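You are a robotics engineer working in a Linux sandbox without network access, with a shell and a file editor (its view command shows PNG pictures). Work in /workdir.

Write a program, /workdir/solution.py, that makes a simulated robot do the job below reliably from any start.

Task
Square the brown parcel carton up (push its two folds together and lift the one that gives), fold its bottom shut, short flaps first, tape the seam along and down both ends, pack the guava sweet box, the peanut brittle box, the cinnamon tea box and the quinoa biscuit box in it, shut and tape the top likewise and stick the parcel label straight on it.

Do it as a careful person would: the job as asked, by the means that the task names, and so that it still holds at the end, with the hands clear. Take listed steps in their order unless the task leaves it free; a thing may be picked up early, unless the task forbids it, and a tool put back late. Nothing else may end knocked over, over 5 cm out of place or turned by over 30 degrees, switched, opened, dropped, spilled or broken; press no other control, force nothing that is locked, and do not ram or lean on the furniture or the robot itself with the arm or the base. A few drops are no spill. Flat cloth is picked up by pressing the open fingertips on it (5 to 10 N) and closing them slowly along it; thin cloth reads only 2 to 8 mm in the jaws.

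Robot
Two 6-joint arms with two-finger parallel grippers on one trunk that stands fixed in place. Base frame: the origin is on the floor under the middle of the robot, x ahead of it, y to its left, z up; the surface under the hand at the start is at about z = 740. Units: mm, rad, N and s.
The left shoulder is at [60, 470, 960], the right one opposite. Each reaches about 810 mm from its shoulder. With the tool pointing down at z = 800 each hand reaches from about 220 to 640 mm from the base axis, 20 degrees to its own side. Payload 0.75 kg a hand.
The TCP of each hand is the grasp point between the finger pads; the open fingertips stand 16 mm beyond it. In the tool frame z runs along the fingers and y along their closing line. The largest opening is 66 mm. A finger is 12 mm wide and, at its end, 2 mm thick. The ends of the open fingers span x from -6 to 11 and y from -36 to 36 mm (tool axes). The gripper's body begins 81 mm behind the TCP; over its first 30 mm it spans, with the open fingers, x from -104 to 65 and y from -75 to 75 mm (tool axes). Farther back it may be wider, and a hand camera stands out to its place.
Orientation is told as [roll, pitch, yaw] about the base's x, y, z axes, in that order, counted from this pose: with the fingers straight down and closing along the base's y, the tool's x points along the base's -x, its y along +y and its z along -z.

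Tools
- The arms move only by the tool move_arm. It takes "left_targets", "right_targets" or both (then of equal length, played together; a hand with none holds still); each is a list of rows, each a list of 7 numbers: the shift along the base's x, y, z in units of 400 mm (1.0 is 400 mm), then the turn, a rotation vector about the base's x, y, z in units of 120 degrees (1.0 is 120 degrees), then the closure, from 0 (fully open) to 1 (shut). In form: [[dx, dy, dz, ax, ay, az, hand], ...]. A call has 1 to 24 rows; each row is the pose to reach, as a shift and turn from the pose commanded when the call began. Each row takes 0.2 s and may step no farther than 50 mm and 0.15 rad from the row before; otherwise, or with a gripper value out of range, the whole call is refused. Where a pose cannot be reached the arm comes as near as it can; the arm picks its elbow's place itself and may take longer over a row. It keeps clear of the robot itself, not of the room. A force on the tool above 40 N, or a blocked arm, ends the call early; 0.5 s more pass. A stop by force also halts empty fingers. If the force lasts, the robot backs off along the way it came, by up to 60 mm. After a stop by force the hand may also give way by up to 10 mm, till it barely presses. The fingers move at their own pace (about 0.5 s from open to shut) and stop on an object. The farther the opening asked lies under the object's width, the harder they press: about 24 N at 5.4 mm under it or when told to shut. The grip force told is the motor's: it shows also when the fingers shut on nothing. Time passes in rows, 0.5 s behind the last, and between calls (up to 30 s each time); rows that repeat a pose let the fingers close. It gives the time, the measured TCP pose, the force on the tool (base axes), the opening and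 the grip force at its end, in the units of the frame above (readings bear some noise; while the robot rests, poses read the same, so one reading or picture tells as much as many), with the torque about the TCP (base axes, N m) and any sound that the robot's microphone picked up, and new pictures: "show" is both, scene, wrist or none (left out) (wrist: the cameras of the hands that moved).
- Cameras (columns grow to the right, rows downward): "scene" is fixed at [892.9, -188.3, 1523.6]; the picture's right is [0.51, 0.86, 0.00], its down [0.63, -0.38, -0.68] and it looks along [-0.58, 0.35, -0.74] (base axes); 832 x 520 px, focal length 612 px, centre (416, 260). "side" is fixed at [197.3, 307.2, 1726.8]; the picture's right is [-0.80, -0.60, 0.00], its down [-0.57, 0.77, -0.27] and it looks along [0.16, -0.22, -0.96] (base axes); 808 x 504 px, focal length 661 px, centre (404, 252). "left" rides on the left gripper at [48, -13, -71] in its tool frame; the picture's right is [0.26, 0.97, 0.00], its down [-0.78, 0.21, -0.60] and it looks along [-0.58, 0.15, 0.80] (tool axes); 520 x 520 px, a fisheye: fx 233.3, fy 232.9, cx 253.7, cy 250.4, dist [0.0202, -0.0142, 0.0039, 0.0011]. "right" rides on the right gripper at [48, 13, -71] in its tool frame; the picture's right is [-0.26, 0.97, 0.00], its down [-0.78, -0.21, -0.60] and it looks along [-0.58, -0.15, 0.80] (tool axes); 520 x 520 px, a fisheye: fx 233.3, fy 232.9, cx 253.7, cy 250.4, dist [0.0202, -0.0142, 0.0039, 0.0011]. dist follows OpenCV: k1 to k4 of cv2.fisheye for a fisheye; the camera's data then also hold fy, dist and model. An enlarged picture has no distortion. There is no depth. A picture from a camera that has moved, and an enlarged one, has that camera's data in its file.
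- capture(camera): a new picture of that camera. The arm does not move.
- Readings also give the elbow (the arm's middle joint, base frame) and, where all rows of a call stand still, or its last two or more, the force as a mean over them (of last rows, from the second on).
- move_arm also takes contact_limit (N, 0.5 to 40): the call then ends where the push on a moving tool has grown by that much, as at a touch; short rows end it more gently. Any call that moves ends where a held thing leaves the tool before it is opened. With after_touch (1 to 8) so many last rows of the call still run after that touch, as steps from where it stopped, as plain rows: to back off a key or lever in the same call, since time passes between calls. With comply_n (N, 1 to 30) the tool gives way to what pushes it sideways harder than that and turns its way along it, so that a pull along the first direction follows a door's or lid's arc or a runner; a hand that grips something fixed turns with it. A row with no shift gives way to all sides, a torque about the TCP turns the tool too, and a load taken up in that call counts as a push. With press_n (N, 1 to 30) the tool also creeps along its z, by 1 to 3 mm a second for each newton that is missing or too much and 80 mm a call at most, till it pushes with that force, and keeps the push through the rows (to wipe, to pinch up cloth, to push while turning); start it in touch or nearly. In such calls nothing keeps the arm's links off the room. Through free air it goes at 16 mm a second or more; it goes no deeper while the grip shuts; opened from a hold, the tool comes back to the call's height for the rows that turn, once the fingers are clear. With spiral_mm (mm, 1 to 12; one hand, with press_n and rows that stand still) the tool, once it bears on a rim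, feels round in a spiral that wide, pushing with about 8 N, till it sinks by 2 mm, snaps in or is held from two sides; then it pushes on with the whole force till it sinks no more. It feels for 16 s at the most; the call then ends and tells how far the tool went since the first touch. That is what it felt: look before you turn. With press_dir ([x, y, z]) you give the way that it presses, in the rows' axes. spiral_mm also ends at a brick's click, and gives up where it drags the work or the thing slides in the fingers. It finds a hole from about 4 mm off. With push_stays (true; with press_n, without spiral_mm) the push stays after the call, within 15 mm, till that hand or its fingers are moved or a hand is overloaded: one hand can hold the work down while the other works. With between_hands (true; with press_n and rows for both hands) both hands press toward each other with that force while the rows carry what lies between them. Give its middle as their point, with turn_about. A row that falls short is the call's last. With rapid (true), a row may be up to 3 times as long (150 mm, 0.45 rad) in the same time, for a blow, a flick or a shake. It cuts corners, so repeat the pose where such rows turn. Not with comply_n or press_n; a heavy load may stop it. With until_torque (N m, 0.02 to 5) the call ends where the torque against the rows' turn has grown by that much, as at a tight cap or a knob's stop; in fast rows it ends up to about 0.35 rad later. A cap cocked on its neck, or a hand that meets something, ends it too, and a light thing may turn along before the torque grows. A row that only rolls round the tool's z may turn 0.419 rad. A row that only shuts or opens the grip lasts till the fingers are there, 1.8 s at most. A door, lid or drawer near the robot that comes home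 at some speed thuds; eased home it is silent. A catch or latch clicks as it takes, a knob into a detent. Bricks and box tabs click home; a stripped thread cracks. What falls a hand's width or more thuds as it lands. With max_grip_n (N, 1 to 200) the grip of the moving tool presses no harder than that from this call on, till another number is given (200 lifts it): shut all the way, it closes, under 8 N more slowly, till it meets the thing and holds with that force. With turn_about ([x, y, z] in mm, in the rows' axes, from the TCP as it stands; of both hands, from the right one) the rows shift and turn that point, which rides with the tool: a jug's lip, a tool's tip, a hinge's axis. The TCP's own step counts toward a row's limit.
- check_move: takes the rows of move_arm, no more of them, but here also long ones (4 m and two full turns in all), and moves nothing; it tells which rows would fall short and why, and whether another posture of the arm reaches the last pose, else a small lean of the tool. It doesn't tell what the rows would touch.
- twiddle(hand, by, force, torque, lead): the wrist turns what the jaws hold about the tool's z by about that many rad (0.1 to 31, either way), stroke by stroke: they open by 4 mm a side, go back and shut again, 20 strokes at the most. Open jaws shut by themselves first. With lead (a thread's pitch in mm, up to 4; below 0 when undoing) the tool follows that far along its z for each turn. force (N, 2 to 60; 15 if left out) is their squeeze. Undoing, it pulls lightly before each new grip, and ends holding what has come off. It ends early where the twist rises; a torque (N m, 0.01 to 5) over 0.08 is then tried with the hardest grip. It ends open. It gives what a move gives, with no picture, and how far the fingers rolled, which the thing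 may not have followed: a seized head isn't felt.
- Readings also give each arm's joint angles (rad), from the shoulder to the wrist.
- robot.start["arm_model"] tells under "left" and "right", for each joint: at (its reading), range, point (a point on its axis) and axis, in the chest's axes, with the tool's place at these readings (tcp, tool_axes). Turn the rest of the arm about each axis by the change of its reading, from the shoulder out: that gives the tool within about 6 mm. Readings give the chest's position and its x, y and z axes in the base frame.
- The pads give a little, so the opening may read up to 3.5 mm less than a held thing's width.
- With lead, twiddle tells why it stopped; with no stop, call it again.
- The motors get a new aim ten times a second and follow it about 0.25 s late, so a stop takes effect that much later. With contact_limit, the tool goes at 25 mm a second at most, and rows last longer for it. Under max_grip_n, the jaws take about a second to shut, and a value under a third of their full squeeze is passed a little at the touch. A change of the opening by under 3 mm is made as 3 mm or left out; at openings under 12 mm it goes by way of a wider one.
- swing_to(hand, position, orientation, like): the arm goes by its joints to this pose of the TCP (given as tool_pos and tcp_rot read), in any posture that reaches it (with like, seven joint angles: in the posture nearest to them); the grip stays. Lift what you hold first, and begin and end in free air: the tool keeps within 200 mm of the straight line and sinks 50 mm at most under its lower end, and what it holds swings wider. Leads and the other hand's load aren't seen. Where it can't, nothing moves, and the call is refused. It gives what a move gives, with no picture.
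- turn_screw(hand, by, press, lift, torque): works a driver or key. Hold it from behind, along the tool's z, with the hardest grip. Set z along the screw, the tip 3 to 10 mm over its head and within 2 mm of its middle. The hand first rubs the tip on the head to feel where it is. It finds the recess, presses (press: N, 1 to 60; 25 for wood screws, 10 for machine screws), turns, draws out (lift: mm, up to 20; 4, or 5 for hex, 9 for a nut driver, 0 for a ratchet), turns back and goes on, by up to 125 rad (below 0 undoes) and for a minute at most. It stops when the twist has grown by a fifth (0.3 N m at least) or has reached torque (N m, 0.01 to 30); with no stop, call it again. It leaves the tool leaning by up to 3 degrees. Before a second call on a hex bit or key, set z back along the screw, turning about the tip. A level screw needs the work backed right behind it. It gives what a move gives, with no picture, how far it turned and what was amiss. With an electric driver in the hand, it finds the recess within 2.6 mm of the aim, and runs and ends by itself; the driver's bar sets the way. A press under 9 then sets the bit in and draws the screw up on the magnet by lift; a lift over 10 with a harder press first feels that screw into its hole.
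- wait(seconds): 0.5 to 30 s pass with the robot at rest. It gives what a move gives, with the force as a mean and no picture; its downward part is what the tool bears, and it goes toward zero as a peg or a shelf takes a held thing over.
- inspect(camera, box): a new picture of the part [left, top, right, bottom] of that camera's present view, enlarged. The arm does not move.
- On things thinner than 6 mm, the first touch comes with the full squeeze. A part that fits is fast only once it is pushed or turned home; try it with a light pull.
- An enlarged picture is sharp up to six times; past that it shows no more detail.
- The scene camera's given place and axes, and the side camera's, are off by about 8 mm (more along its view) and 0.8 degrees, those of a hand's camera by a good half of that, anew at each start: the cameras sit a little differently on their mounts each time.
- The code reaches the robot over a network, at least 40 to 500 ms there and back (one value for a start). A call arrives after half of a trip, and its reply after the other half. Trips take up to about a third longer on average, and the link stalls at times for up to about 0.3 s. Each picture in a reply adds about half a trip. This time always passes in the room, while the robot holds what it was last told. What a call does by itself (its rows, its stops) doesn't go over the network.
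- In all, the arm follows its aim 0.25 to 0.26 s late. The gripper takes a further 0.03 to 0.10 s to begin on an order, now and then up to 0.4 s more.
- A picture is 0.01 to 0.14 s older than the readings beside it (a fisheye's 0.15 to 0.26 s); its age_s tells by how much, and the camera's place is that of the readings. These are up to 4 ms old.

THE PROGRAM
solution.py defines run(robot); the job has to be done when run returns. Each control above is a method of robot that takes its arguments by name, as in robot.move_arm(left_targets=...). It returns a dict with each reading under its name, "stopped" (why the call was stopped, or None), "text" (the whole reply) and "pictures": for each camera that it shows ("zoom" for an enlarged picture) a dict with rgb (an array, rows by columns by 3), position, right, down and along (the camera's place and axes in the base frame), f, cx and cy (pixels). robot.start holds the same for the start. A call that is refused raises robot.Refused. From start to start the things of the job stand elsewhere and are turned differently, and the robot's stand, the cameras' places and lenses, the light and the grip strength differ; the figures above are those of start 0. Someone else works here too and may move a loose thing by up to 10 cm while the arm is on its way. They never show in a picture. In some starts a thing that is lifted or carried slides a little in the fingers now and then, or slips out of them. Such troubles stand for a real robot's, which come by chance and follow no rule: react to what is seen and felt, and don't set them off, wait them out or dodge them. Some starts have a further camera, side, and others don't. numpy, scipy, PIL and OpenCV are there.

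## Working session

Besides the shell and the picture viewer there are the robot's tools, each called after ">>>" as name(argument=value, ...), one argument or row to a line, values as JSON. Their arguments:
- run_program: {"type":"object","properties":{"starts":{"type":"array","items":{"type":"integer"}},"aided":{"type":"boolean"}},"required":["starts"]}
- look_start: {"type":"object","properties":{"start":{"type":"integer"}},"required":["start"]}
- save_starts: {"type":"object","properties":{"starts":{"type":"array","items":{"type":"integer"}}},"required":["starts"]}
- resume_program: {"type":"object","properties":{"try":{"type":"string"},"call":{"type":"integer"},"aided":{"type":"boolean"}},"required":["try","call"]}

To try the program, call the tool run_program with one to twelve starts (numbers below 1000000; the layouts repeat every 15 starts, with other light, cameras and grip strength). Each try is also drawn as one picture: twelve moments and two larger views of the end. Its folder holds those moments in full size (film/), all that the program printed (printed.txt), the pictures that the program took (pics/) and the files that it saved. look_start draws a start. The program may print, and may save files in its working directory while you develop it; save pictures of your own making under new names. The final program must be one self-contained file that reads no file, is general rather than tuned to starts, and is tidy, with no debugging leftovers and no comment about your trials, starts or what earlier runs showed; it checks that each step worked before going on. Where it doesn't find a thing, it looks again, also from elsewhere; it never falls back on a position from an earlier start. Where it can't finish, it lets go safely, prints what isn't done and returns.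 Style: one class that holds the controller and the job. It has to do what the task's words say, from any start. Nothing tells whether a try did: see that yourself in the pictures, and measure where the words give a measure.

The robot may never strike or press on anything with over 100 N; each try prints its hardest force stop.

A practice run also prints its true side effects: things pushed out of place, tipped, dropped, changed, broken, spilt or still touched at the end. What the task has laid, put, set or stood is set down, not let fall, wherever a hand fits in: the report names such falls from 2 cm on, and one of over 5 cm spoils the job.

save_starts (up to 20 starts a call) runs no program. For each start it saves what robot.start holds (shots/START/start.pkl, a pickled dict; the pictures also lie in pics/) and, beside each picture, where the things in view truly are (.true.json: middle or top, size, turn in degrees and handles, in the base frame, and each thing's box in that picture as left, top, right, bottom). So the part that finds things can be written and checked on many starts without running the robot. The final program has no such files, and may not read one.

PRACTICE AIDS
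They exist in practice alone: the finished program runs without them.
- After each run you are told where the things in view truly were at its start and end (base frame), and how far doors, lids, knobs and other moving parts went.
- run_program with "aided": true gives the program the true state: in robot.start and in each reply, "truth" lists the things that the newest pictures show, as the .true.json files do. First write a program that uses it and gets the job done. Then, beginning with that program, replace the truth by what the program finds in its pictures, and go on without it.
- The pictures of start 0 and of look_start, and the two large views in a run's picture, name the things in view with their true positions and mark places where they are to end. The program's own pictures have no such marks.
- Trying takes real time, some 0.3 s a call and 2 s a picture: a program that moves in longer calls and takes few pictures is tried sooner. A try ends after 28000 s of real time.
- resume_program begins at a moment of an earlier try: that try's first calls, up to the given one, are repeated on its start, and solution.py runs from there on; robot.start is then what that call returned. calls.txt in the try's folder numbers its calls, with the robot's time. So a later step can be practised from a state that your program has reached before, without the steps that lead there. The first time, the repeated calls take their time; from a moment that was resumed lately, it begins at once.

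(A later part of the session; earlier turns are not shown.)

```bash
cd /workdir && cat src/10_control.py
```

```text
class ParcelPacker:
    def __init__(self, robot):
        self.robot = robot
        self.reading = robot.start
        self.zero = {h: np.zeros(6) for h in HANDS}
        self.shift = {h: np.zeros(3) for h in HANDS}
        self.mount = {h: np.zeros(6) for h in HANDS}
        self.grip = {h: OPEN for h in HANDS}
        self.push = {h: np.zeros(3) for h in HANDS}
        self.slack = {h: np.zeros(6) for h in HANDS}
        self.trim = {h: np.zeros(6) for h in HANDS}
        self.aim = {h: self.joints(h) for h in HANDS}
        self.command = {h: self.read_pose(h) for h in HANDS}
        self.synced = {h: False for h in HANDS}
        self.load = {h: np.zeros((0, 4)) for h in HANDS}
        self.tint = {h: np.ones(3) for h in HANDS}
        self.places, self.shapes = {}, {}
        self.rim, self.hold, self.holding, self.packed, self.trail = 0.0, GUN_HOLD, {}, [], []
        self.label_form = None
        self.things = {"table": [level_box((800, 0, TABLE - 200), 0, (1200, 3000, 400))],
                       "stand": [level_box((-30, 0, 733), 0, (420, 1200, 200))]}
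        self.keep_off(625.0)

    # ------------------------------------------------------------------ kinematics

    def shoulder(self, hand):
        return vec(60.0, -470.0 * side_of(hand), 960.0) + self.shift[hand]

    def arm_chain(self, hand, q):
        """Points on and directions of the six joint axes, and the tool's pose."""
        s = side_of(hand)
        waist = about(2, s * q[0])
        elbow = self.shoulder(hand) + waist @ about(1, q[1]) @ UPPER_ARM
        fore = waist @ about(1, q[1] + q[2] - np.pi / 2)
        wrist = elbow + FOREARM * fore[:, 0]
        rolled = fore @ about(0, s * q[3])
        last = rolled @ about(1, q[4]) @ about(0, s * q[5])
        points = np.array([self.shoulder(hand), self.shoulder(hand), elbow, wrist, wrist, wrist])
        axes = np.array([s * Z, waist[:, 1], waist[:, 1], s * fore[:, 0], rolled[:, 1], s * last[:, 0]])
        return points, axes, wrist + HAND_LENGTH * last[:, 0], last @ about(1, np.pi / 2)

    def forward(self, hand, q):
        return self.arm_chain(hand, q)[2:]

    def jacobian(self, hand, q):
        points, axes, p, _ = self.arm_chain(hand, q)
        return np.vstack([np.cross(axes, p - points).T, axes.T])

    def inverse(self, hand, p, R, near=None):
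        """Elbow-up joint angles for a pose (nearest to a posture, else with the least forearm roll)."""
        s = side_of(hand)
        w = p - HAND_LENGTH * R[:, 2] - self.shoulder(hand)
        upper, reach = UPPER_LENGTH, np.linalg.norm(w)
        if not 60 < reach < upper + FOREARM - 0.2:
            return None
        waist = np.arctan2(w[1], w[0])
        lift = (np.arctan2(np.hypot(w[0], w[1]), w[2]) - STRAIGHT
                - np.arccos((upper ** 2 + reach ** 2 - FOREARM ** 2) / (2 * upper * reach)))
        bend = np.pi + STRAIGHT - np.arccos((upper ** 2 + FOREARM ** 2 - reach ** 2) / (2 * upper * FOREARM))
        M = (about(2, waist) @ about(1, lift + bend - np.pi / 2)).T @ R @ about(1, -np.pi / 2)
        postures = []
        for f in (1, -1):
            q = vec(s * waist, lift, bend, s * np.arctan2(f * M[1, 0], -f * M[2, 0]),
                    f * np.arccos(np.clip(M[0, 0], -1, 1)), s * np.arctan2(f * M[0, 1], f * M[0, 2]))
            if near is not None:
                q[[3, 5]] += 2 * np.pi * np.round((near - q)[[3, 5]] / (2 * np.pi))
            postures.append(q)
        return min(postures, key=lambda q: abs(q[3]) if near is None else np.abs(q - near).sum())

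    def motor_pose(self, hand, q):
        """The pose that the robot reads at some motor angles."""
        p, R = self.forward(hand, q)
        return p - self.shift[hand], R

    # ------------------------------------------------------------------ readings

    def call(self, name, **arguments):
        try:
            reply = getattr(self.robot, name)(**arguments)
        except self.robot.Refused as refusal:
            raise Trouble(f"the robot refuses a call ({refusal})") from None
        if "left_tool_pos" in reply:
            self.reading = reply
        return reply

    def read_pose(self, hand):
        angles = self.reading[hand + "_tcp_rot"]
        return vec(*self.reading[hand + "_tool_pos"]), Rotation.from_euler("xyz", angles).as_matrix() @ DOWN

    def read_joints(self, hand):
        q = vec(*self.reading[hand + "_joint angles"])[[0, 1, 3, 4, 5, 6]]
        for _ in range(2):
            p, R = self.motor_pose(hand, q)
            told_p, told_R = self.read_pose(hand)
            J = self.jacobian(hand, q) * vec(1, 1, 1, 200, 200, 200)[:, None]
            gap = np.r_[told_p - p, 200 * rotvec(told_R @ R.T)]
            q = q + np.linalg.solve(J.T @ J + 400 * np.eye(6), J.T @ gap)
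        return q

    def joints(self, hand):
        return self.read_joints(hand) + self.zero[hand]

    def pose(self, hand):
        """Where the tool truly is."""
        return self.forward(hand, self.joints(hand))

    def aimed(self, hand):
        """Where the tool was last sent."""
        return self.forward(hand, self.aim[hand])

    def lag(self, hand):
        return self.pose(hand)[0] - self.aimed(hand)[0]

    def width(self, hand):
        return self.reading[hand + "_grip_width"]

    def has(self, hand, name):
        return hand in self.holding and self.holding[hand].name == name

    # ------------------------------------------------------------------ motion

    def motor_aim(self, hand, q, slack, push):
        """The motor angles that bring the joints to q against sag, friction and a force on the tool."""
        points, axes, p, _ = self.arm_chain(hand, q)
        weight = sum(np.cross(axes, lump - points)[:, 2] * force * (np.arange(6) < carriers)
                     for lump, force, carriers in zip((points[2], points[3], p), WEIGHTS, (2, 3, 6)))
        torque = self.jacobian(hand, q)[:3].T @ push + SAG * weight + (FRICTION + DRAG * np.abs(weight)) * slack
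        return q - self.zero[hand] + torque / STIFFNESS + self.trim[hand]

    def trace(self, hand, q, step, fractions):
        """The postures at some fractions of the way from q to a waypoint; None if one is out of reach."""
        p0, R0 = self.forward(hand, q)
        p1 = p0 if step.p is None else step.p
        R1 = R0 if step.R is None else step.R
        if step.joints is not None:
            goal = self.inverse(hand, p1, R1) if step.joints is True else step.joints
            return [q + (goal - q) * f for f in fractions] if within_range(goal) else None
        spin, way = rotvec(R1 @ R0.T), []
        for f in fractions:
            q = self.inverse(hand, p0 + (p1 - p0) * f, from_rotvec(spin * f) @ R0, q)
            if not within_range(q):
                return None
            way.append(q)
        return way

    def plan(self, paths, pace, spin):
        """Cuts the waypoints of one or both hands into rows of (posture, grip, push)."""
        rows = {h: [(self.aim[h], self.grip[h], self.push[h])] for h in paths}
        for i in range(max(map(len, paths.values()))):
            steps = {h: path[i] if i < len(path) else Step() for h, path in paths.items()}
            count = 1
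            for h, step in steps.items():
                q, _, push = rows[h][-1]
                way = self.trace(h, q, step, np.linspace(0, 1, 9))
                if way is None:
                    raise Trouble(f"the {h} hand cannot reach {np.round(step.p if step.p is not None else 0)}")
                for a, b in zip(way, way[1:]):
                    (pa, Ra), (pb, Rb) = self.forward(h, a), self.forward(h, b)
                    count = max(count, 8 * np.linalg.norm(pb - pa) / pace, 8 * np.abs(b - a).max() / 0.25,
                                8 * np.linalg.norm(rotvec(Rb @ Ra.T)) / spin)
                if step.push is not None:
                    count = max(count, np.linalg.norm(step.push - push) / 4)
            fractions = np.linspace(0, 1, int(np.ceil(count - 1e-3)) + 1)[1:]
            for h, step in steps.items():
                q, grip, push = rows[h][-1]
                way = self.trace(h, q, step, fractions)
                if way is None:
                    raise Trouble(f"the {h} hand cannot follow its way")
                end = push if step.push is None else step.push
                rows[h] += [(q, grip if step.grip is None else step.grip, push + (end - push) * f)
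                            for q, f in zip(way, fractions)]
        return {h: r[1:] for h, r in rows.items()}

    def move(self, left=None, right=None, pace=30.0, spin=0.11, dwell=0, **options):
        """Moves along waypoints at pace mm and spin rad a row. Raises Trouble if it is stopped."""
        paths = {h: [p] if isinstance(p, Step) else list(p) for h, p in zip(HANDS, (left, right)) if p is not None}
        rows = self.plan(paths, pace, spin)
        rows = {h: r + r[-1:] * dwell for h, r in rows.items()}
        self.play_all(rows, options)

    def play_all(self, rows, options):
        total, done = len(next(iter(rows.values()))), 0
        size = int(np.ceil(total / np.ceil(total / 22)))
        while done < total:
            done += self.play({h: r[done:done + size] for h, r in rows.items()}, options)

    def play(self, rows, options):
        """Makes one call of some rows, and tells how many of them are done."""
        targets, ends = {}, {}
        for h, path in rows.items():
            (p0, R0), q0, slack = self.command[h], self.aim[h], self.slack[h]
            last_p, last_R = p0, R0
            targets[h + "_targets"] = []
            for q, grip, push in path:
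                slack, q0 = np.clip(slack + (q - q0) / 0.003, -1, 1), q
                p, R = self.motor_pose(h, self.motor_aim(h, q, slack, push))
                shift, spin = p - last_p, rotvec(R @ last_R.T)
                last_p = last_p + shift * min(1.0, 49 / (np.linalg.norm(shift) + 1e-9))
                last_R = from_rotvec(spin * min(1.0, 0.147 / (np.linalg.norm(spin) + 1e-9))) @ last_R
                targets[h + "_targets"].append(
                    [*map(float, (last_p - p0) / 400), *map(float, rotvec(last_R @ R0.T) / np.radians(120)), float(grip)])
            ends[h] = (last_p, last_R), slack
        reply = self.call("move_arm", **targets, **options)
        stop = reply["stopped"] or "out of reach" * ("out of reach" in reply["text"])
        row = re.search(r"in row (\d+)", stop)
        rows = {h: path[:max(1, int(row[1])) if row else None] for h, path in rows.items()}
        self.trail.append({h: [(self.aim[h], self.grip[h], self.push[h]), *path] for h, path in rows.items()})
        for h, path in rows.items():
            self.aim[h], self.grip[h], self.push[h] = path[-1]
            self.command[h], self.slack[h] = (self.read_pose(h), 0 * ends[h][1]) if stop else ends[h]
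            self.synced[h] &= not stop
        for h, held in self.holding.items():
            if self.width(h) < held.least or f"({h} hand): the held thing left" in stop:
                self.lose(h)
                raise Trouble(f"the {held.name} has slipped from the {h} hand")
        if stop and "the held thing left" not in stop:
            for h in rows:
                self.aim[h], self.push[h] = self.joints(h), np.zeros(3)
            raise Trouble(f"a move was cut short ({stop})")
        return len(next(iter(rows.values())))

    def forget(self, hand):
        """The way that a hand has come is not to be gone back."""
        self.trail = [{h: path for h, path in rows.items() if h != hand} for rows in self.trail if set(rows) != {hand}]

    def sync(self, hand):
        """In free air: makes the robot's commanded pose known exactly."""
        if self.synced[hand]:
            return
        q = self.motor_aim(hand, self.aim[hand], self.slack[hand], self.push[hand])
        p, R = self.motor_pose(hand, q)
        try:
            self.call("swing_to", hand=hand, position=p.tolist(), like=np.insert(q, 2, 0.0).tolist(),
                      orientation=Rotation.from_matrix(R @ DOWN).as_euler("xyz").tolist())
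        except Trouble:
            return
        self.command[hand], self.synced[hand] = (p, R), True

    # ------------------------------------------------------------------ clearance

    def balls(self, hand, q, grip, fingers=True, loaded=True):
        """Balls (x, y, z, radius) that enclose an arm and what it holds."""
        points, _, p, R = self.arm_chain(hand, q)
        finger = FINGER_BALLS[0 if fingers else 4:] + vec(0, 33 * (1 - grip), 0, 0)
        tool = np.vstack([finger, finger * vec(1, -1, 1, 1), HAND_BALLS] + [self.load[hand]] * loaded)
        links = [[*(a + (b - a) * f), 34] for a, b in (points[1:3], points[2:4]) for f in (0.4, 0.6, 0.8, 1.0)]
        return np.vstack([np.c_[p + tool[:, :3] @ R.T, tool[:, 3]], links])

    def keep_off(self, x):
        """Marks the table beyond the work as taken."""
        self.things["background"] = [level_box((x + 300, 250, 900), 0, (600, 500, 450))]

    def clearances(self, hand, q, grip=None, skip=(), fingers=True):
        """How near an arm in a posture comes to each known thing, to the other arm, and to tilting its load over."""
        mine = self.balls(hand, q, self.grip[hand] if grip is None else grip, fingers)
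        gaps = {name: (distance_to(boxes, mine[:, :3]) - mine[:, 3]).min()
                for name, boxes in self.things.items() if name not in skip}
        base = level_box(self.shoulder(hand) - 60 * Z, 0, (170, 170, 170))
        gaps["shoulder"] = (distance_to([base], mine[:-8, :3]) - mine[:-8, 3]).min()
        if hand in self.holding:
            gaps["tilt"] = -80 - 200 * self.forward(hand, q)[1][2] @ self.holding[hand].down
        other = HANDS[hand == "left"]
        if other not in skip:
            its = self.balls(other, self.aim[other], self.grip[other])
            gaps[other] = (np.linalg.norm(mine[:, None, :3] - its[:, :3], axis=2) - mine[:, 3:] - its[:, 3]).min()
        return gaps

    def postures(self, hand, steps, samples=3):
        """For each posture of the wrist in which some waypoints can be followed, the postures on the way."""
        plain = self.inverse(hand, steps[0].p, steps[0].R)
        if plain is None:
            return
        flipped = np.r_[plain[:3], wrap(plain[3] + np.pi, 2 * np.pi), -plain[4], wrap(plain[5] + np.pi, 2 * np.pi)]
        for start in filter(within_range, (plain, flipped)):
            way = [start]
            for step in steps[1:]:
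                more = self.trace(hand, way[-1], step, np.linspace(0, 1, samples + 1)[1:])
                if more is None:
                    break
                way += more
            else:
                yield np.array(way)

    def ease(self, hand, steps):
        """How far (in mm, more or less) a way stays from the arm's limits, and its postures."""
        best = -np.inf, -np.inf, None
        for way in self.postures(hand, steps):
            limits = np.minimum(way - JOINT_RANGE[:, 0], JOINT_RANGE[:, 1] - way).min()
            stretch = (UPPER_LENGTH + FOREARM) * (1 - np.cos((way[:, 2].min() - STRAIGHT) / 2))
            margin = min(150 * limits, stretch, 150 * (np.abs(way[:, 4]).min() - 0.1), 40.0)
            merit = min(margin, 20) - 2 * np.abs(way[0] - self.aim[hand] * (hand in self.holding))[3:].max()
            best = max(best, (merit, margin, way), key=lambda entry: entry[0])
        return best[1:]

    def room(self, hand, steps, skip=(), grip=None, fingers=False, beat=-np.inf):
        """How far a way stays from the arm's limits and from other things; only the first if that's under beat."""
        score, way = self.ease(hand, steps)
        if score <= beat:
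            return score
        return min(score, *(min(self.clearances(hand, q, grip, skip, fingers).values()) for q in way[::-2]))

    def choose(self, hand, path, forms, enough=15.0, **more):
        """The first form in which a path has enough room, else the one in which it has most."""
        best = -3.0, None
        for form in forms:
            best = max(best, (self.room(hand, path(form), beat=best[0], **more), form), key=lambda pair: pair[0])
            if best[0] >= enough:
                break
        if best[1] is None:
            raise Trouble(f"the {hand} hand has no room for its next move")
        return best[1]

    def route(self, hand, step, skip=(), then=()):
        """Waypoints of a short way through free air to a pose from which further ones can be followed."""
        way = self.ease(hand, [step, *then])[1]
        if way is None:
            raise Trouble(f"the {hand} hand cannot reach {np.round(step.p)}")
        grip, dice = min(self.grip[hand], self.grip[hand] if step.grip is None else step.grip), np.random.default_rng(0)

        def gaps(q):
            return vec(*self.clearances(hand, q, grip, skip).values())

        def clear(q):
            """The room that is asked for grows with the distance from the two ends."""
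            p = self.forward(hand, q)[0]
            wanted = np.min([room - 2 + widening * np.linalg.norm(p - end) for end, room in funnels], 0)
            return np.all(gaps(q) >= np.minimum(wanted, 30))

        def free(a, b):
            fractions = dice.permutation(np.linspace(0, 1, 3 + int(np.abs(b - a).max() / 0.035)))
            return all(clear(a + (b - a) * f) for f in fractions)

        ends, stops = [self.aim[hand], way[0]], [self.inverse(hand, vec(300, -400 * side_of(hand), 1150), DOWN)]
        funnels = [(self.forward(hand, q)[0], gaps(q)) for q in ends]
        for q in ends:
            p, R = self.forward(hand, q)
            inward = unit((self.shoulder(hand) - p) * vec(1, 1, 0))
            found = (self.inverse(hand, p + up * Z + back * way, R, q) for way in (inward, -R[:, 2])
                     for up, back in ((30, 0), (0, 40), (60, 0), (110, 0), (180, 0), (260, 0), (110, 70), (200, 120)))
            stops += filter(within_range, found)
        for count, widening in ((0, 0.25), (100, 0.25), (300, 0.15), (500, 0.0)):
            more = [a + (b - a) * dice.random(6) + dice.normal(0, 0.1 + count / 1500, 6)
                    for a, b in dice.choice(ends + stops, (count, 2))]
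            way = shortest_way(ends + [q for q in stops + more if within_range(q, 0.03) and clear(q)], free)
            if way:
                leg = way[-2] - way[-1]
                slowing = [way[-1] + leg * rest / np.abs(leg).max() for rest in (0.1, 0.05, 0.02) if rest < np.abs(leg).max()]
                return [Step(grip=step.grip, joints=q) for q in (*np.repeat(way[1:-1], 2, 0), *slowing, way[-1])]
        raise Trouble(f"the {hand} hand finds no free way to {np.round(step.p)}")

    def travel(self, hand, steps, skip=()):
        """Goes through free air to the first of some waypoints, ready to follow the others."""
        self.trim[hand], self.push[hand] = np.zeros(6), GUN_WEIGHT * Z * self.has(hand, "gun")
        self.sync(hand)
        try:
            self.move(**{hand: self.route(hand, steps[0], skip, steps[1:])}, dwell=2)
        finally:
            self.forget(hand)
        if np.abs(self.aim[hand] - self.joints(hand)).max() > 0.3:
            self.aim[hand], self.synced[hand] = self.joints(hand), False
            raise Trouble(f"the {hand} arm has come into another posture")
        self.trim[hand] = np.clip(self.aim[hand] - self.joints(hand), -0.02, 0.02) * (1 if hand in self.holding else 0.4)

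    def settle(self, hand, before, step):
        """In free air: comes from one waypoint to another again and again, till the hand arrives where it is sent."""
        for _ in range(5):
            self.move(**{hand: [before, step]}, pace=8, dwell=2)
            if np.abs(self.lag(hand) * vec(0.5, 0.5, 1)).max() < 0.8:
                return
            if self.lag(hand)[2] > 9:
                raise Trouble(f"the {hand} hand has come down on something")
            self.trim[hand] = self.trim[hand] + self.aim[hand] - self.joints(hand)

    def feel_table(self, hand, above, down):
        """Presses the fingertips on the table, and corrects the arm's height by where they come to rest."""
        self.move(**{hand: [above, down._replace(push=-5 * Z)]}, pace=8, dwell=3)
        if abs(self.lag(hand)[2]) < 5:
            self.shift[hand] = self.shift[hand] - self.lag(hand)[2] * Z
        self.move(**{hand: above._replace(push=0 * Z)}, pace=8)

    # ------------------------------------------------------------------ cameras

    def look(self, hand):
        """A picture of a hand's camera, placed where that camera truly is."""
        picture = self.call("capture", camera=hand)["pictures"][hand]
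        p, R = self.read_pose(hand)
        u, _, vt = np.linalg.svd(np.stack([picture[k] for k in ("right", "down", "along")], 1))
        view = dict(hand=hand, rgb=picture["rgb"], q=self.read_joints(hand),
                    on_tool=(R.T @ (picture["position"] - p), R.T @ u @ vt),
                    focal=vec(picture["f"], picture["fy"]), centre=vec(picture["cx"], picture["cy"]) - 0.5,
                    dist=list(picture["dist"]),
                    arms=[(h, self.read_joints(h), 1 - self.width(h) / 66) for h in HANDS])
        return self.place(view)

    def place(self, view):
        p, R = self.forward(view["hand"], view["q"] + self.zero[view["hand"]])
        mount = self.mount[view["hand"]]
        view["tool"] = p, R
        view["p"] = p + R @ (view["on_tool"][0] + mount[:3])
        view["R"] = R @ from_rotvec(mount[3:]) @ view["on_tool"][1]
        return view

    def calibrate(self, views):
        """Fits the joints' zero points and the cameras' mounts to the features that the views share.
        The tool's position is taken to read true straight ahead of each shoulder."""
        sift, found = cv2.SIFT_create(1800, contrastThreshold=0.02), []
        for view in views:
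            grey = cv2.resize(cv2.cvtColor(view["rgb"], cv2.COLOR_RGB2GRAY), None, fx=2, fy=2,
                              interpolation=cv2.INTER_CUBIC)
            keys, marks = sift.detectAndCompute(grey, None)
            pixels = (np.array([k.pt for k in keys]) - 0.75) / 2
            found.append((pixels, camera_rays(view, pixels), np.sqrt(marks / marks.sum(1, keepdims=True))))
        first, second, rays_a, rays_b = [], [], [], []
        for i, (pixels, rays, marks) in enumerate(found):
            for j, (pixels_j, rays_j, marks_j) in enumerate(found[:i]):
                if np.linalg.norm(views[i]["p"] - views[j]["p"]) < 25:
                    continue
                likeness = marks @ marks_j.T
                best = likeness.argmax(1)
                gaps = np.sqrt(np.maximum(2 - 2 * np.partition(likeness, -2, axis=1)[:, -2:], 1e-6))
                good = np.flatnonzero((gaps[:, 1] < 0.75 * gaps[:, 0])
                                      & (likeness.argmax(0)[best] == np.arange(len(best)))
                                      & (np.linalg.norm(pixels - pixels_j[best], axis=1) > 4))
                first += [i] * len(good)
                second += [j] * len(good)
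                rays_a.append(rays[good])
                rays_b.append(rays_j[best[good]])
        rays_a, rays_b, first, second = np.vstack(rays_a), np.vstack(rays_b), np.array(first), np.array(second)
        spread = np.tile(np.r_[np.radians([0.4, 0.4, 0.4, 2, 2, 2]), 3, 3, 3, np.radians([0.4, 0.4, 0.4])], 2)

        ahead = {h: self.inverse(h, self.shoulder(h) + vec(380, 0, -110), DOWN) for h in HANDS}

        def misfit(x):
            for h, part in zip(HANDS, (x * spread).reshape(2, 12)):
                self.zero[h], self.mount[h] = part[:6], part[6:]
                self.shift[h] = self.forward(h, ahead[h])[0] - self.forward(h, ahead[h] + self.zero[h])[0]
            places, axes = (np.array([self.place(v)[k] for v in views]) for k in "pR")
            a = np.einsum("nij,nj->ni", axes[first], rays_a)
            b = np.einsum("nij,nj->ni", axes[second], rays_b)
            base = unit(places[second] - places[first])
            na, nb = np.cross(base, a), np.cross(base, b)
            return (na * b).sum(1) / np.sqrt((na ** 2).sum(1) + (nb ** 2).sum(1) + 1e-4)

        x = np.zeros(24)
        for scale in (0.06, 0.04, 0.03, 0.02, 0.015, 0.01, 0.007, 0.005, 0.003, 0.002, 0.002, 0.002, 0.002):
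            r = misfit(x)
            J = np.stack([(misfit(x + 1e-3 * e) - r) / 1e-3 for e in np.eye(24)], 1)
            weight = 0.3 / (1 + (r / scale) ** 2) ** 2 / scale ** 2
            x = x - np.linalg.solve(J.T @ (J * weight[:, None]) + np.eye(24), J.T @ (weight * r) + x)
        return int((np.abs(misfit(x)) < 0.003).sum())
```

```bash
cd /workdir && cat src/15_sight.py src/20_survey.py
```

```text
    # ------------------------------------------------------------------ finding things

    def unhidden(self, view):
        """The rays of a view's pixels in the base frame, and which pixels the arms leave free."""
        if "free" not in view:
            rows, columns = view["rgb"].shape[:2]
            pixels = np.stack(np.meshgrid(np.arange(columns), np.arange(rows)), -1)
            rays = (camera_rays(view, pixels) @ view["R"].T).astype(np.float32)
            free = (np.linalg.norm(pixels - view["centre"], axis=-1) < 1.1 * view["focal"][0])
            for hand, q, grip in view["arms"]:
                for *centre, radius in self.balls(hand, q + self.zero[hand], grip, loaded=hand != view["hand"]):
                    way = centre - view["p"]
                    distance = np.linalg.norm(way)
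                    if distance > radius + 22:
                        free &= rays @ way.astype(np.float32) < np.sqrt(distance ** 2 - (radius + 2) ** 2)
            view["rays"], view["free"] = rays, free
        return view["rays"], view["free"]

    def balance(self, hand, views):
        """Takes a camera's colour cast from the grey table, the coolest of the common colours on it."""
        spots = np.stack(np.meshgrid(np.arange(350, 600, 10.0), np.arange(-500, 800, 10.0), TABLE), -1).reshape(-1, 3)
        colours = []
        for view in views:
            columns, rows = np.clip(project(view, spots), 0, len(view["rgb"]) - 1).astype(int).T
            colours += [c / c.mean() for c in view["rgb"][rows, columns][self.unhidden(view)[1][rows, columns]]
                        if 60 < c.min() and c.max() < 235]
        colours.sort(key=lambda c: c[0] / c[2])
        self.tint[hand] = np.median(colours[len(colours) // 10:len(colours) * 4 // 10], 0)

    def evidence(self, view, colour):
        """For each pixel, how far it speaks for (up to 1) or against (down to -1) a colour; glare says nothing."""
        rgb, free = cv2.GaussianBlur(view["rgb"].astype(np.float32), (0, 0), 0.7), self.unhidden(view)[1]
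        if colour is None:
            return np.clip((rgb.min(2) - 225) / 10, -1, 1) * free
        cast = 1 + (self.tint[view["hand"]] - 1) * np.clip((255 - rgb) / 90, 0, 1)
        hue, saturation, value = cv2.split(cv2.cvtColor((rgb / cast).astype(np.float32), cv2.COLOR_RGB2HSV))
        match = np.minimum((colour[1] - np.abs(wrap(hue - colour[0]))) / 4, (saturation - colour[2]) / 0.1)
        return np.clip(match, np.clip((rgb.min(2) - 220) / 20, -1, 0), 1) * np.clip((value - 20) / 25, 0, 1) * free

    def learn(self, view, faces):
        """The same, from the colours that a view has just inside and just outside the outline of some faces."""
        mask, free = self.silhouette(view, faces), self.unhidden(view)[1]
        depth = cv2.distanceTransform(mask, cv2.DIST_L2, 3) - cv2.distanceTransform(1 - mask, cv2.DIST_L2, 3)
        bins = (np.sqrt(view["rgb"] / 256) * 32).astype(int) @ (1024, 32, 1)
        inside, outside = (ndimage.gaussian_filter(np.bincount(bins[zone & free], minlength=32 ** 3)
                                                   .reshape(32, 32, 32) / (np.sum(zone & free) + 50), 0.7).ravel()
                           for zone in ((depth > 2) & (depth < 40), (depth < -2) & (depth > -18)))
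        return ((inside - outside) / (inside + outside + 1e-4))[bins].astype(np.float32) * free

    @staticmethod
    def silhouette(view, faces):
        mask = np.zeros(view["rgb"].shape[:2], np.uint8)
        for face in np.round(16 * np.clip(project(view, faces), -500, 1000)).astype(np.int32):
            cv2.fillPoly(mask, [face], 1, shift=4)
        return mask

    def agreement(self, views, maps, faces):
        """The evidence inside the silhouettes of some faces."""
        masks = (self.silhouette(view, faces) for view in views)
        return sum(cv2.mean(evidence, mask)[0] * cv2.countNonZero(mask) for evidence, mask in zip(maps, masks))

    def sharpness(self, views, maps, faces):
        """How clearly the outline of some faces shows: 1 at best, 0 or less where it doesn't."""
        contrast, length = 0.0, 150.0
        for view, evidence in zip(views, maps):
            mask, brush = self.silhouette(view, faces), np.ones((9, 9), np.uint8)
            band = 2.0 * mask - cv2.erode(mask, brush) - cv2.dilate(mask, brush)
            contrast, length = contrast + (band * evidence).sum(), length + np.abs(band * evidence).sum()
        return contrast / length

    @staticmethod
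    def climb(merit, start, steps, finest):
        """The nearest maximum of a function, by trying steps that are halved in turn."""
        best, steps = (merit(start), start), np.diag(steps)
        while steps[0, 0] >= finest:
            before = best[0]
            for step in steps:
                best = max([best] + [(merit(x), x) for x in (best[1] + step, best[1] - step)], key=lambda t: t[0])
            if best[0] <= before:
                steps = steps / 2
        return best

    def search(self, views, maps, shape, near, radius):
        """The place in a circle at which a shape fits best, as seen from above."""
        cell, reach = 5.0, np.linalg.norm(shape[..., :2], axis=-1).max() + 20
        half, count = int(reach / cell), int((radius + reach) / cell)
        x, y = np.meshgrid(*(c + cell * np.arange(-count, count + 1) for c in near[:2]))
        plane = np.stack([x, y, np.full_like(x, TABLE + shape[..., 2].max())], -1)
        seen = [cv2.remap(evidence, project(view, plane).astype(np.float32), None, cv2.INTER_LINEAR)
                for view, evidence in zip(views, maps)]
        above = sum(seen) / (sum(map(np.abs, seen)) + 0.5)
        allowed, found = np.hypot(x - near[0], y - near[1]) <= radius, []
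        for yaw in range(-90, 90, 9):
            template = np.zeros((2 * half + 1,) * 2, np.uint8)
            for face in np.round(placed((0, 0, yaw), shape)[..., :2] / cell + half).astype(np.int32):
                cv2.fillPoly(template, [face], 1)
            ring = cv2.dilate(template, np.ones((7, 7), np.uint8)) - template
            score = cv2.filter2D(above, -1, template / template.sum() - 0.6 * ring / ring.sum()) - 9 * ~allowed
            found.append((score.max(), x.flat[score.argmax()], y.flat[score.argmax()], yaw))
        return vec(*max(found)[1:])

    def fit(self, views, maps, shapes, starts):
        """Where one of some shapes agrees best with the evidence, and which."""
        return max(((*self.climb(lambda place: self.agreement(views, maps, placed(place, shape)),
                                 start, vec(4, 4, 2), 0.25), index)
                    for index, shape in enumerate(shapes) for start in starts), key=lambda fit: fit[0])[1:]

    def find(self, name, views, shapes, radius=130.0):
        """Finds a thing around its noted place and tells which of some shapes it has; None if it doesn't show."""
        maps, near = [self.evidence(view, COLOURS[name]) for view in views], self.places[name]
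        place, index = self.fit(views, maps, shapes, [near, self.search(views, maps, self.shapes[name], near, radius)])
        faces = placed(place, shapes[index])
        self.share = (self.agreement(views, [np.maximum(evidence, 0) for evidence in maps], faces)
                 / (self.agreement(views, [np.abs(evidence) for evidence in maps], faces) + 200))
        maps = [self.learn(view, faces) for view in views]
        place, index = self.fit(views, maps, shapes, [place])
        self.quality = self.sharpness(views, maps, placed(place, shapes[index]))
        if self.quality < 0.45 or self.share < 0.2:
            return None
        self.note(name, vec(*place[:2], near[2] + wrap(place[2] - near[2], 180)), shapes[index])
        return index

    def note(self, name, place, shape):
        self.places[name], self.shapes[name] = vec(*place), shape
        self.things[name] = [bounds(place, part) for part in BULK.get(name, [shape])]

    def watch(self, hand, target, distance=330.0, way=None, leans=(25, 40, 55, 10)):
        """Takes a hand to where its camera sees a point well."""
        way = bearing(target - self.shoulder(hand)) if way is None else way

        def path(form):
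            R = slanted(form[1], way + form[0], 180)
            return [reaching(target - form[2] * R[:, 2], R, CAMERA, grip=OPEN)]

        forms = product((0, 20, -20, 45, -45), leans, (distance, distance + 60))
        self.travel(hand, path(self.choose(hand, path, forms, enough=25.0, grip=OPEN, fingers=True)))

    def locate(self, name, shapes=None, hands=HANDS):
        """Looks for a thing, from other sides and farther off if need be, and tells which shape it has."""
        target, near = self.things[name][0].centre, 180 + 0.9 * np.linalg.norm(self.things[name][0].half)
        for swing in (0, 35, -35):
            for h in hands:
                self.watch(h, target, near + 2 * abs(swing), bearing(target - self.shoulder(h)) + swing)
            index = self.find(name, [self.look(h) for h in hands], shapes or [self.shapes[name]], 130 + 4 * abs(swing))
            if index is not None:
                return index
        raise Trouble(f"the {name} cannot be found")

    def confirm(self, name, hands):
        """A last look from close by; raises Trouble if a thing isn't where it was."""
        place, shape, views = self.places[name], self.shapes[name], [self.look(h) for h in hands]
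        if self.find(name, views, [shape]) is not None:
            maps = [self.evidence(view, COLOURS[name]) for view in views]
            before, now = placed(place, shape), placed(self.places[name], shape)
            if (np.abs(now - before).max() > 4 + 0.07 * np.abs(shape).max()
                    and self.agreement(views, maps, before) < 0.93 * self.agreement(views, maps, now)):
                raise Trouble(f"the {name} has moved")
            self.note(name, place, shape)

    # ------------------------------------------------------------------ survey

    def tour(self):
        """Looks at the table with both hands from many sides and calibrates on those pictures."""
        self.move(*(Step(vec(330, -300 * side_of(h), 1040), DOWN, joints=True) for h in HANDS))
        for h in HANDS:
            self.sync(h)
        views = []
        for pair in zip(*TOUR.values()):
            self.move(*(Step(vec(x, y, z), turn(np.cross(heading(way), Z), lean) @ turn(Z, spin) @ DOWN, joints=True)
                        for x, y, z, lean, way, spin in pair), dwell=2)
            views += [self.look(h) for h in HANDS]
        if self.calibrate(views) < 300:
            raise Trouble("the cameras' pictures do not fit together")
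        for h in HANDS:
            self.aim[h] = self.aim[h] + self.zero[h]
            self.balance(h, [view for view in views if view["hand"] == h])
        return views

    def survey(self):
        """Finds all things of the job."""
        views = self.tour()
        wanted = [("carton", tube_shape(2), 200, "left"), ("gun", GUN_HANDLE, 500, "left"),
                  ("label", label_shape(LABEL_HEIGHT), 0, "right")]
        for name, shape, y, hand in wanted + [(name, goods_shape(name, BOARD), -130, "right") for name in GOODS]:
            self.note(name, (440, y, 0), shape)
            if self.find(name, views, [shape], 330) is None:
                self.locate(name, hands=[hand])
        self.keep_off(max(625.0, 15 + placed(self.places["carton"], self.shapes["carton"])[..., 0].max()))
        places = np.array([self.places[name] for name in GOODS])
        yaw = bearing(sum(heading(2 * place[2]) for place in places)) / 2
        self.note("board", (*places[:, :2].mean(0), yaw), block((-110, -85, 0), (110, 85, BOARD)))
        return True

    def free_space(self, name, place, shape):
        """How far a shape at a place stays from all other things."""
        points = placed(place, shape).reshape(-1, 3)
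        return min(distance_to(boxes, points).min() for other, boxes in self.things.items()
                   if other not in (name, "table"))
```

```bash
cd /workdir && cat src/30_carton.py
```

```text
    # ------------------------------------------------------------------ squaring and turning the carton

    def touch(self, point, R, push=None, grip=None, spot=TIP, place=None):
        """A waypoint that is told in the carton's frame, with heights from its rim."""
        place = self.places["carton"] if place is None else place
        M = turn(Z, place[2])
        return reaching(placed(place, point + self.rim * Z), M @ R, spot, grip=grip,
                        push=None if push is None else M @ push)

    def square(self):
        """Brings the flat carton to where both hands get at its folds, and opens it. Tells whether it is square."""
        angles = (2, 20, 40, 55, 70, 84, 96)
        angle = angles[self.locate("carton", [tube_shape(a) for a in angles])]
        if angle > 80:
            return True
        place = self.places["carton"]

        def room(hand, spot, beat=-np.inf):
            poses = [(angle, 0, 7, 55), (angle, 0, 7, -8), *((more, 0) for more in (angle, 30, 55, 90, 140) if more >= angle)]
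            return max((self.room(hand, [self.at_fold(hand, skew, spot, *pose) for pose in poses],
                                  ("carton", "table", *HANDS), SHUT, beat=beat) - abs(skew) / 30, skew) for skew in (0, -30, 30))

        rooms, skews = zip(*(room(h, place) for h in HANDS))
        best = min(*rooms, place[0] + 0.6 * min(place[2], 0) - 378) + 3, None
        if angle == 2 and best[0] < 9:
            spots = np.array([(x - 0.6 * min(yaw, 0), y, yaw)
                              for x, y, yaw in product((390, 405, 420, 440), range(170, 320, 10), (-33, -25, -15, -5, 5))])
            for spot in spots[np.argsort(np.linalg.norm((spots - place) * vec(1, 1, 4), axis=1))]:
                sweep = (place + (spot - place) * f for f in (0.5, 0.75, 1))
                score = min(18, *(self.free_space("carton", there, tube_shape(2)) + 5 for there in sweep))
                for h in HANDS:
                    score = min(score, room(h, spot, best[0])[0]) if score > best[0] else score
                best = max(best, (score, spot), key=lambda pair: pair[0])
        if best[1] is None:
            self.push_folds(angle, skews)
        else:
            self.slide(best[1])
        return False

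    def slide(self, goal):
        """Slides the flat carton between two fingertips to a place, or half the way if they have no room for more."""
        place = self.places["carton"]

        def path(hand, share, x, form):
            inward, steps = side_of(hand) * Y, []
            for f, gap, up, force in ((0, 10, 70, 0), (0, 9, 8, 0), (0, 7, 0, 0), (0, -3, 0, 0), (0, 0, 0, 6), (0.33, 0, 0, 6),
                                      (0.67, 0, 0, 6), (1, 0, 0, 6), (1, 0, 0, 0), (1, 8, 2, 0), (1, 10, 70, 0)):
                now = place + (goal - place) * f * share
                steps.append(self.touch(vec(x, 0, up + 4 + 1.5 * side_of(hand)) - (186 + gap) * inward, turn(Z, -now[2]) @ slanted(*form),
                                        force * inward, SHUT, place=now))
            return steps

        def forms(hand):
            return product((28, 15, 42, 56), [side_of(hand) * way for way in (90, 60, 30, 0)], (180, 135, 225, 90, 270))

        checks = dict(skip=("carton", *HANDS), grip=SHUT)
        share, x, form = self.choose("right", lambda form: path("right", *form),
                                     product((1, 0.5), (-15, -95), forms("right")), 8.0, **checks)
        paths = [path("left", share, x, self.choose("left", lambda form: path("left", share, x, form), forms("left"), **checks)),
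                 path("right", share, x, form)]
        for h, steps in zip(HANDS, paths):
            self.travel(h, steps)
        self.confirm("carton", HANDS)
        self.move(*(steps[1] for steps in paths), pace=15)
        self.move(*(steps[2:-1] for steps in paths), pace=7)
        self.move(*(steps[-1] for steps in paths))
        self.note("carton", place + (goal - place) * share, tube_shape(2))

    def at_fold(self, hand, skew, place, angle, force, gap=0.0, rise=0.0):
        """The waypoint at which a hand's fingertips press on its fold, with the walls at an angle (degrees).
        They meet it at the very crease, or the flat carton would lock. Past the square the left fold is lifted."""
        wall, skew = min(angle, 90), skew * np.interp(angle, (30, 80), (1, 0))
        c, s = np.cos(np.radians(wall)), np.sin(np.radians(wall))
        gap += abs(skew) / 20
        left, right = vec(0, 112 + 75 * c + gap, 0.5), vec(0, -112 - 75 * c - gap, 3.8 + 150 * s + wall / 90)
        left = vec(0, -108, 4) + turn(X, angle - wall) @ (left - vec(0, -108, 4))
        way, shift = unit(right - left), vec(0, DRIFT * (c - 1), rise)
        if hand == "left":
            R = slanted(np.interp(angle, (40, 85), (32, 45)), skew - 90, -90)
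            return self.touch(left + shift, R, force * (way if angle > 90 else -Y), SHUT, place=place)
        return self.touch(right + shift, slanted(28 + 0.42 * wall, skew + 90, 90), -force * way, SHUT, place=place)

    def push_folds(self, start, skews):
        """Pushes the two folds together, lifts the right one, and bends on so far that the walls spring back square."""
        place = self.places["carton"] - 6 * heading(self.places["carton"][2] + 90)

        def way(hand, *poses):
            return [self.at_fold(hand, skews[hand == "right"], place, max(angle, start), *more) for angle, *more in poses]

        def both(*poses, **options):
            self.move(*(way(h, *poses) for h in HANDS), **options)

        for h, gap in zip(HANDS, (13, 7)):
            self.travel(h, way(h, (2, 0, gap, 55), (2, 0), (30, 0), (55, 0), (90, 0), (140, 0)))
        self.confirm("carton", HANDS)
        if start == 2:
            self.feel_table("right", *way("right", (2, 0, 7, 20), (2, 0, 7, -8.3)))
        self.settle("right", *way("right", (2, 0, 0, 20), (2, 0)))
        self.move(way("left", (2, 0, 13, 8)), pace=15)
        self.move(way("left", (2, 0, 12), (2, 0, -3)), pace=3, dwell=2)
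        if start < 30:
            both((2, 4), (2, 8), dwell=4)
            both((5, 8), (6, 12), (6, 14), (11, 14), pace=2, dwell=1)
        both((20, 12), (30, 9), (45, 7), pace=7, dwell=1)
        if abs((self.lag("left") - self.lag("right")) @ unit(self.pose("left")[0] - self.pose("right")[0]) - 1) > 12:
            raise Trouble("the folds do not give")
        both((55, 7), (65, 6), (75, 6), (90, 5), pace=7, dwell=1)
        both((100, 6), (110, 6), pace=7, dwell=1)
        both((120, 6), (130, 6), (140, 6), pace=7, dwell=2)
        both((130, 5), (120, 4), (110, 3), (100, 3), (90, 2), pace=7, dwell=1)
        both((90, 0, 25), (90, 0, 35, 50), pace=10)
        self.note("carton", place - DRIFT * heading(place[2] + 90), tube_shape(84))

    def raising(self, place, rim, goal):
        """The waypoints with which the left hand stands the lying carton up."""
        pinch, middle = vec(-71.5, -6 * (rim == INVERTED), 155), placed(place, 79 * Z)

        def path(form):
            R = tool_axes(heading(form[0]), y=form[1] * Z)
            steps = [self.touch(pinch - back * R[:, 2] + up * Z, turn(heading(form[0] + 90), 9) @ R, grip=OPEN, place=place)
                     for back, up in ((66 / R[0, 2], 17), (25, 16), (0, 0))]
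            level = self.touch(pinch, R, place=place)
            for f, up in ((0, 25), (0.2, 22), (0.4, 22), (0.6, 22), (0.8, 22), (1, 18), (1, -1)):
                now, tilt = place + (goal - place) * f, np.radians(90 * f)
                M = turn(Z, now[2]) @ turn(Y, 90 * f) @ turn(Z, -place[2])
                centre = placed(now, (up + (rim - 50.5) * np.sin(tilt) + 79 * np.cos(tilt)) * Z)
                steps.append(Step(centre + M @ (level.p - middle), M @ level.R))
            return steps + [Step(steps[-1].p - 95 * steps[-1].R[:, 2], steps[-1].R)]

        return path(self.choose("left", path, product((25, 35, 15, 0, -15, 45), (1, -1)), skip=("carton", "right")))

    def stand_up(self, lying, rim, goal):
        """Takes the lying carton by its upper near flap and stands it on its far end. Tells whether it stands."""
        standing = standing_shape(rim, 0, 0, 0, 0)
        if self.locate("carton", [lying, standing]) == 1:
            self.rim = rim
            return True
        self.rim = 0.0
        steps = self.raising(self.places["carton"], rim, goal)
        self.make_way("right")
        self.travel("left", steps)
        self.confirm("carton", ["left"])
        self.move(steps[1:3], pace=15, dwell=2)
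        self.grasp("left", "carton", 1.0, 9.0)
        self.move(steps[3], pace=6)
        self.move(steps[4:-2], pace=20, dwell=2)
        self.move(steps[-2], pace=5, dwell=2)
        self.release("left", 0.6)
        self.move(steps[-1])
        self.note("carton", goal, standing)
        return False

    def tip_over(self):
        """Lays the inverted carton on its side, open end near, between both hands. Tells whether it lies."""
        lying = tube_shape(90, 179.0)
        if self.locate("carton", [standing_shape(INVERTED, 90, 90, 90, 90), lying]) == 1:
            return True

        def path(hand, form):
            inward, steps = side_of(hand) * Y, []
            for tilt, up, gap, force in ((0, 30, 30, 0), (0, 0, 8, 0), (0, 0, 0, 9), (0, 15, 0, 9), (15, 15, 0, 9),
                                         (30, 15, 0, 9), (45, 15, 0, 9), (60, 15, 0, 9), (75, 15, 0, 9), (90, 15, 0, 9),
                                         (90, -2, 0, 9), (90, 0, 3, 0), (90, 20, 30, 0)):
                height = up + 126.5 * np.cos(np.radians(tilt)) + 79 * np.sin(np.radians(tilt)) - INVERTED
                side = turn(Y, tilt + form[1]) @ -Z
                R = tool_axes(inward - side * np.tan(np.radians(form[0])), x=side)
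                point = height * Z + turn(Y, tilt) @ vec(-44, 0, 15) - (114 + gap + form[0] / 10) * inward
                steps.append(self.touch(point, R, force * inward, 0.3, FINGERTIP * Z))
            return steps

        paths = []
        for h in HANDS:
            forms = product((0, 12), range(-45, 315, 30))
            paths.append(path(h, self.choose(h, lambda form: path(h, form), forms, skip=("carton", *HANDS), grip=0.3)))
            self.travel(h, paths[-1])
        for part, pace in ((slice(1, 2), 15), (slice(2, 3), 3), (slice(3, 4), 6), (slice(4, 10), 12), (slice(10, 11), 5),
                           (slice(11, 12), 3), (slice(12, 13), 15)):
            self.move(*(steps[part] for steps in paths), pace=pace, spin=0.08, dwell=1)
        self.note("carton", self.places["carton"], lying)
        return False

    def shift_carton(self, goal, flap):
        """Slides the standing carton to a place by a flap that stands up."""
        place, shape, out = self.places["carton"], self.shapes["carton"], vec(*FLAPS[flap], 0)
        pinch = out * vec(77, 112, 0) + 26 * Z
        way = turn(Z, -place[2]) @ vec(*(goal - place)[:2], 0)
        drag = (0.7 + 0.5 * len(self.packed)) * unit(way)

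        def path(form):
            R, M = tool_axes(leaning(np.cross(Z, out), form[0]), y=form[1] * out), turn(Z, goal[2] - place[2])
            return [self.touch(pinch - 85 * R[:, 2], R, grip=0.4), self.touch(pinch, R),
                    self.touch(way + M @ pinch, M @ R, drag), self.touch(way + M @ (pinch - 85 * R[:, 2]), M @ R)]

        steps = path(self.choose("left", path, product((0, -20, 20), (1, -1)), skip=("carton", "right")))
        self.travel("left", steps)
        self.move(steps[1], pace=12, dwell=1)
        self.grasp("left", "carton", 1.0, 6.0)
        self.move([Step(push=steps[2].push), steps[2], Step(push=0 * Z)], pace=8, spin=0.05, dwell=1)
        self.release("left", 0.4)
        self.move(steps[3])
        self.note("carton", goal, shape)

    # ------------------------------------------------------------------ flaps

    def on(self, flap, angle, radius, R, off=1.0, along=0.0, force=0.0, down=0.0, grip=SHUT):
        """The waypoint at which the fingertips push on a flap."""
        point, normal = on_flap(flap, angle, radius, along)
        return self.touch(point + off * normal, R, -force * normal - down * Z, grip)

    def centred(self, goal, flap):
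        """Tells whether the standing carton is at a place; slides it there if not."""
        off = self.places["carton"] - goal
        if np.linalg.norm(off[:2]) < 12 and abs(off[2]) < 5:
            return True
        self.shift_carton(goal, flap)
        return False

    def fold_short(self):
        """Folds both short flaps in, each against the other's push; spread fingertips keep the carton from skewing.
        Tells whether they are folded."""
        states = ((0, 0), (45, 45), (45, 0), (0, 45))
        state = states[self.locate("carton", [standing_shape(self.rim, *angles, 0, 0) for angles in states])]
        if all(state):
            return True
        if not self.centred(STATION, "near" if state[0] else "left"):
            return False
        arc = [(angle, radius - angle / 30, 1, 2 + angle / 45) for angle, radius, _ in FLAP_ARC]
        arc = [(0, 62, 25, 0), (0, 62, 5, 0), *arc, (50, 50, 2, 0), (30, 80, 30, 0), (0, 110, 25, 0)]
        paths = [[self.on(h, angle, radius, slanted(max(80 - angle, 60), 90 * side_of(h), 0), off, force=force, grip=0.15)
                  for angle, radius, off, force in arc] for h in HANDS]
        for h, steps in zip(HANDS, paths):
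            self.travel(h, steps)
        self.move(*(steps[1:3] for steps in paths), pace=5, dwell=1)
        self.move(*(steps[3:-3] for steps in paths), pace=5, spin=0.06, dwell=2)
        self.move(*(steps[-3:] for steps in paths), pace=15)
        self.note("carton", self.places["carton"], standing_shape(self.rim, 45, 45, 0, 0))
        return False

    def crease_short(self, flap):
        """Bends a short flap on into the carton, so that it stays low: one finger pushes it, the other backs the wall."""
        self.locate("carton")
        self.make_way("right")
        steps = [self.touch(vec(35, (width / 2 - outer) * side_of(flap), up), slanted(18, 0, 180), -force * Z, 1 - width / 66)
                 for outer, width, up, force in ((125, 55, 105, 0), (125, 55, 52, 0), (123, 55, -11, 3), (118, 55, -18, 4),
                                                 (116, 47, -25, 5), (115, 39, -30, 5), (114, 31, -34, 5))]
        self.travel("left", steps)
        self.move(steps[1], pace=20)
        self.move(steps[2], pace=7, dwell=1)
        if self.lag("left")[2] > 6:
            raise Trouble("a finger has come down on the rim")
        self.move(steps[3:], pace=6, dwell=3)
        bent = self.lag("left")[2] < 10 and self.width("left") < 38
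        self.move([steps[3], steps[2], steps[0]], pace=12)
        angles = (SHORT_REST, 45 if flap == "left" else SHORT_REST)
        self.note("carton", self.places["carton"], standing_shape(self.rim, *angles, 0, 0))
        return bent

    def push_flap(self, hand, arc, share, down):
        """One hand follows a flap's arc, while the other presses down and bears a share of the push."""
        for step in arc:
            self.move(**{hand: step, HANDS[hand == "left"]: Step(push=-share * step.push * vec(1, 1, 0) - down * Z)}, pace=6)
            if np.linalg.norm(self.lag(hand)) > 22:
                raise Trouble("a long flap is jammed")

    def bending(self, angle, force=0.0, down=0.0, back=0.0, grip=None):
        """The waypoint at which the right hand has the near flap by its corner."""
        (point, normal), R = on_flap("near", angle, 56, -80), turn(Y, angle) @ slanted(78, 90, 0)
        return self.touch(point - 2 * normal - back * R[:, 2], R, force * X - down * Z, grip)

    def fold_long(self):
        """Folds the long flaps over the short ones, which the open left fingers hold down at first.
        The near one is led by its corner and pressed toward the table meanwhile, or the carton would tip."""
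        states = ((0, 0), (0, 36), (LONG_REST, 36), (LONG_REST, LONG_REST))
        shapes = [standing_shape(self.rim, SHORT_REST, SHORT_REST, *angles) for angles in states]
        far_angle, near_angle = states[self.locate("carton", shapes)]
        if near_angle == LONG_REST:
            return True
        if not far_angle and not self.centred(STATION, "far" if near_angle else "near"):
            return False
        upright, near, far = slanted(4, 0, 180), slanted(63, 60, 0), slanted(38, -114, 225)
        wedge = [self.touch(vec(47, 0, -16) - back * upright[:, 2], upright, -force * Z, grip)
                 for back, force, grip in ((125, 0, OPEN), (40, 0, OPEN), (0, 4, OPEN), (0, 0, 0.3), (125, 0, 0.3))]
        bend = [self.bending(*how) for how in BEND_ARC if how[0] >= near_angle]
        near_arc = [self.on("near", angle, radius, near, 3, -62, force) for angle, radius, force in FLAP_ARC[4:]]
        far_arc = [self.on("far", angle, radius, far, 1, -35, force, 1) for angle, radius, force in FLAP_ARC if angle >= far_angle]
        if not near_angle:
            self.travel("left", wedge)
        self.travel("right", [self.bending(near_angle, back=70, grip=0.45), *bend])
        if not near_angle:
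            self.move(wedge[1])
            self.move(wedge[2], pace=5, dwell=2)
        self.move(right=self.bending(near_angle), pace=12, dwell=1)
        self.grasp("right", "flap", 1.0, 9.0)
        self.push_flap("right", bend, 0.0, 4 * (not near_angle))
        self.note("carton", self.places["carton"], shapes[1 + bool(far_angle)])
        if not near_angle:
            self.move(wedge[3], dwell=2)
            self.move(wedge[4], pace=15)
        self.travel("left", [self.on("far", far_angle, 104, far, 14, -35), *far_arc])
        self.move([self.on("far", far_angle, radius, far, off, -35) for radius, off in ((70, 18), (62, 7))], pace=12)
        self.push_flap("left", far_arc, 1.0, 8)
        self.move(Step(push=-10 * Z), self.bending(38), pace=6, dwell=1)
        self.release("right", 0.6)
        self.move(right=self.bending(38, back=70), pace=15)
        self.travel("right", [self.on("near", 36, 58, near, 48, -62), *near_arc])
        self.move(right=self.on("near", 36, 58, near, 12, -62), pace=12)
        self.push_flap("right", near_arc, 0.5, 10)
        self.move(Step(push=-6 * Z), Step(push=-6 * Z), dwell=2)
        self.move(*([self.on(flap, 50, 52, R, 2, along), self.on(flap, 45, 70, R, 45, along)]
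                    for flap, R, along in (("far", far, -35), ("near", near, -62))), pace=10)
        self.note("carton", self.places["carton"], shapes[-1])
        return False
```

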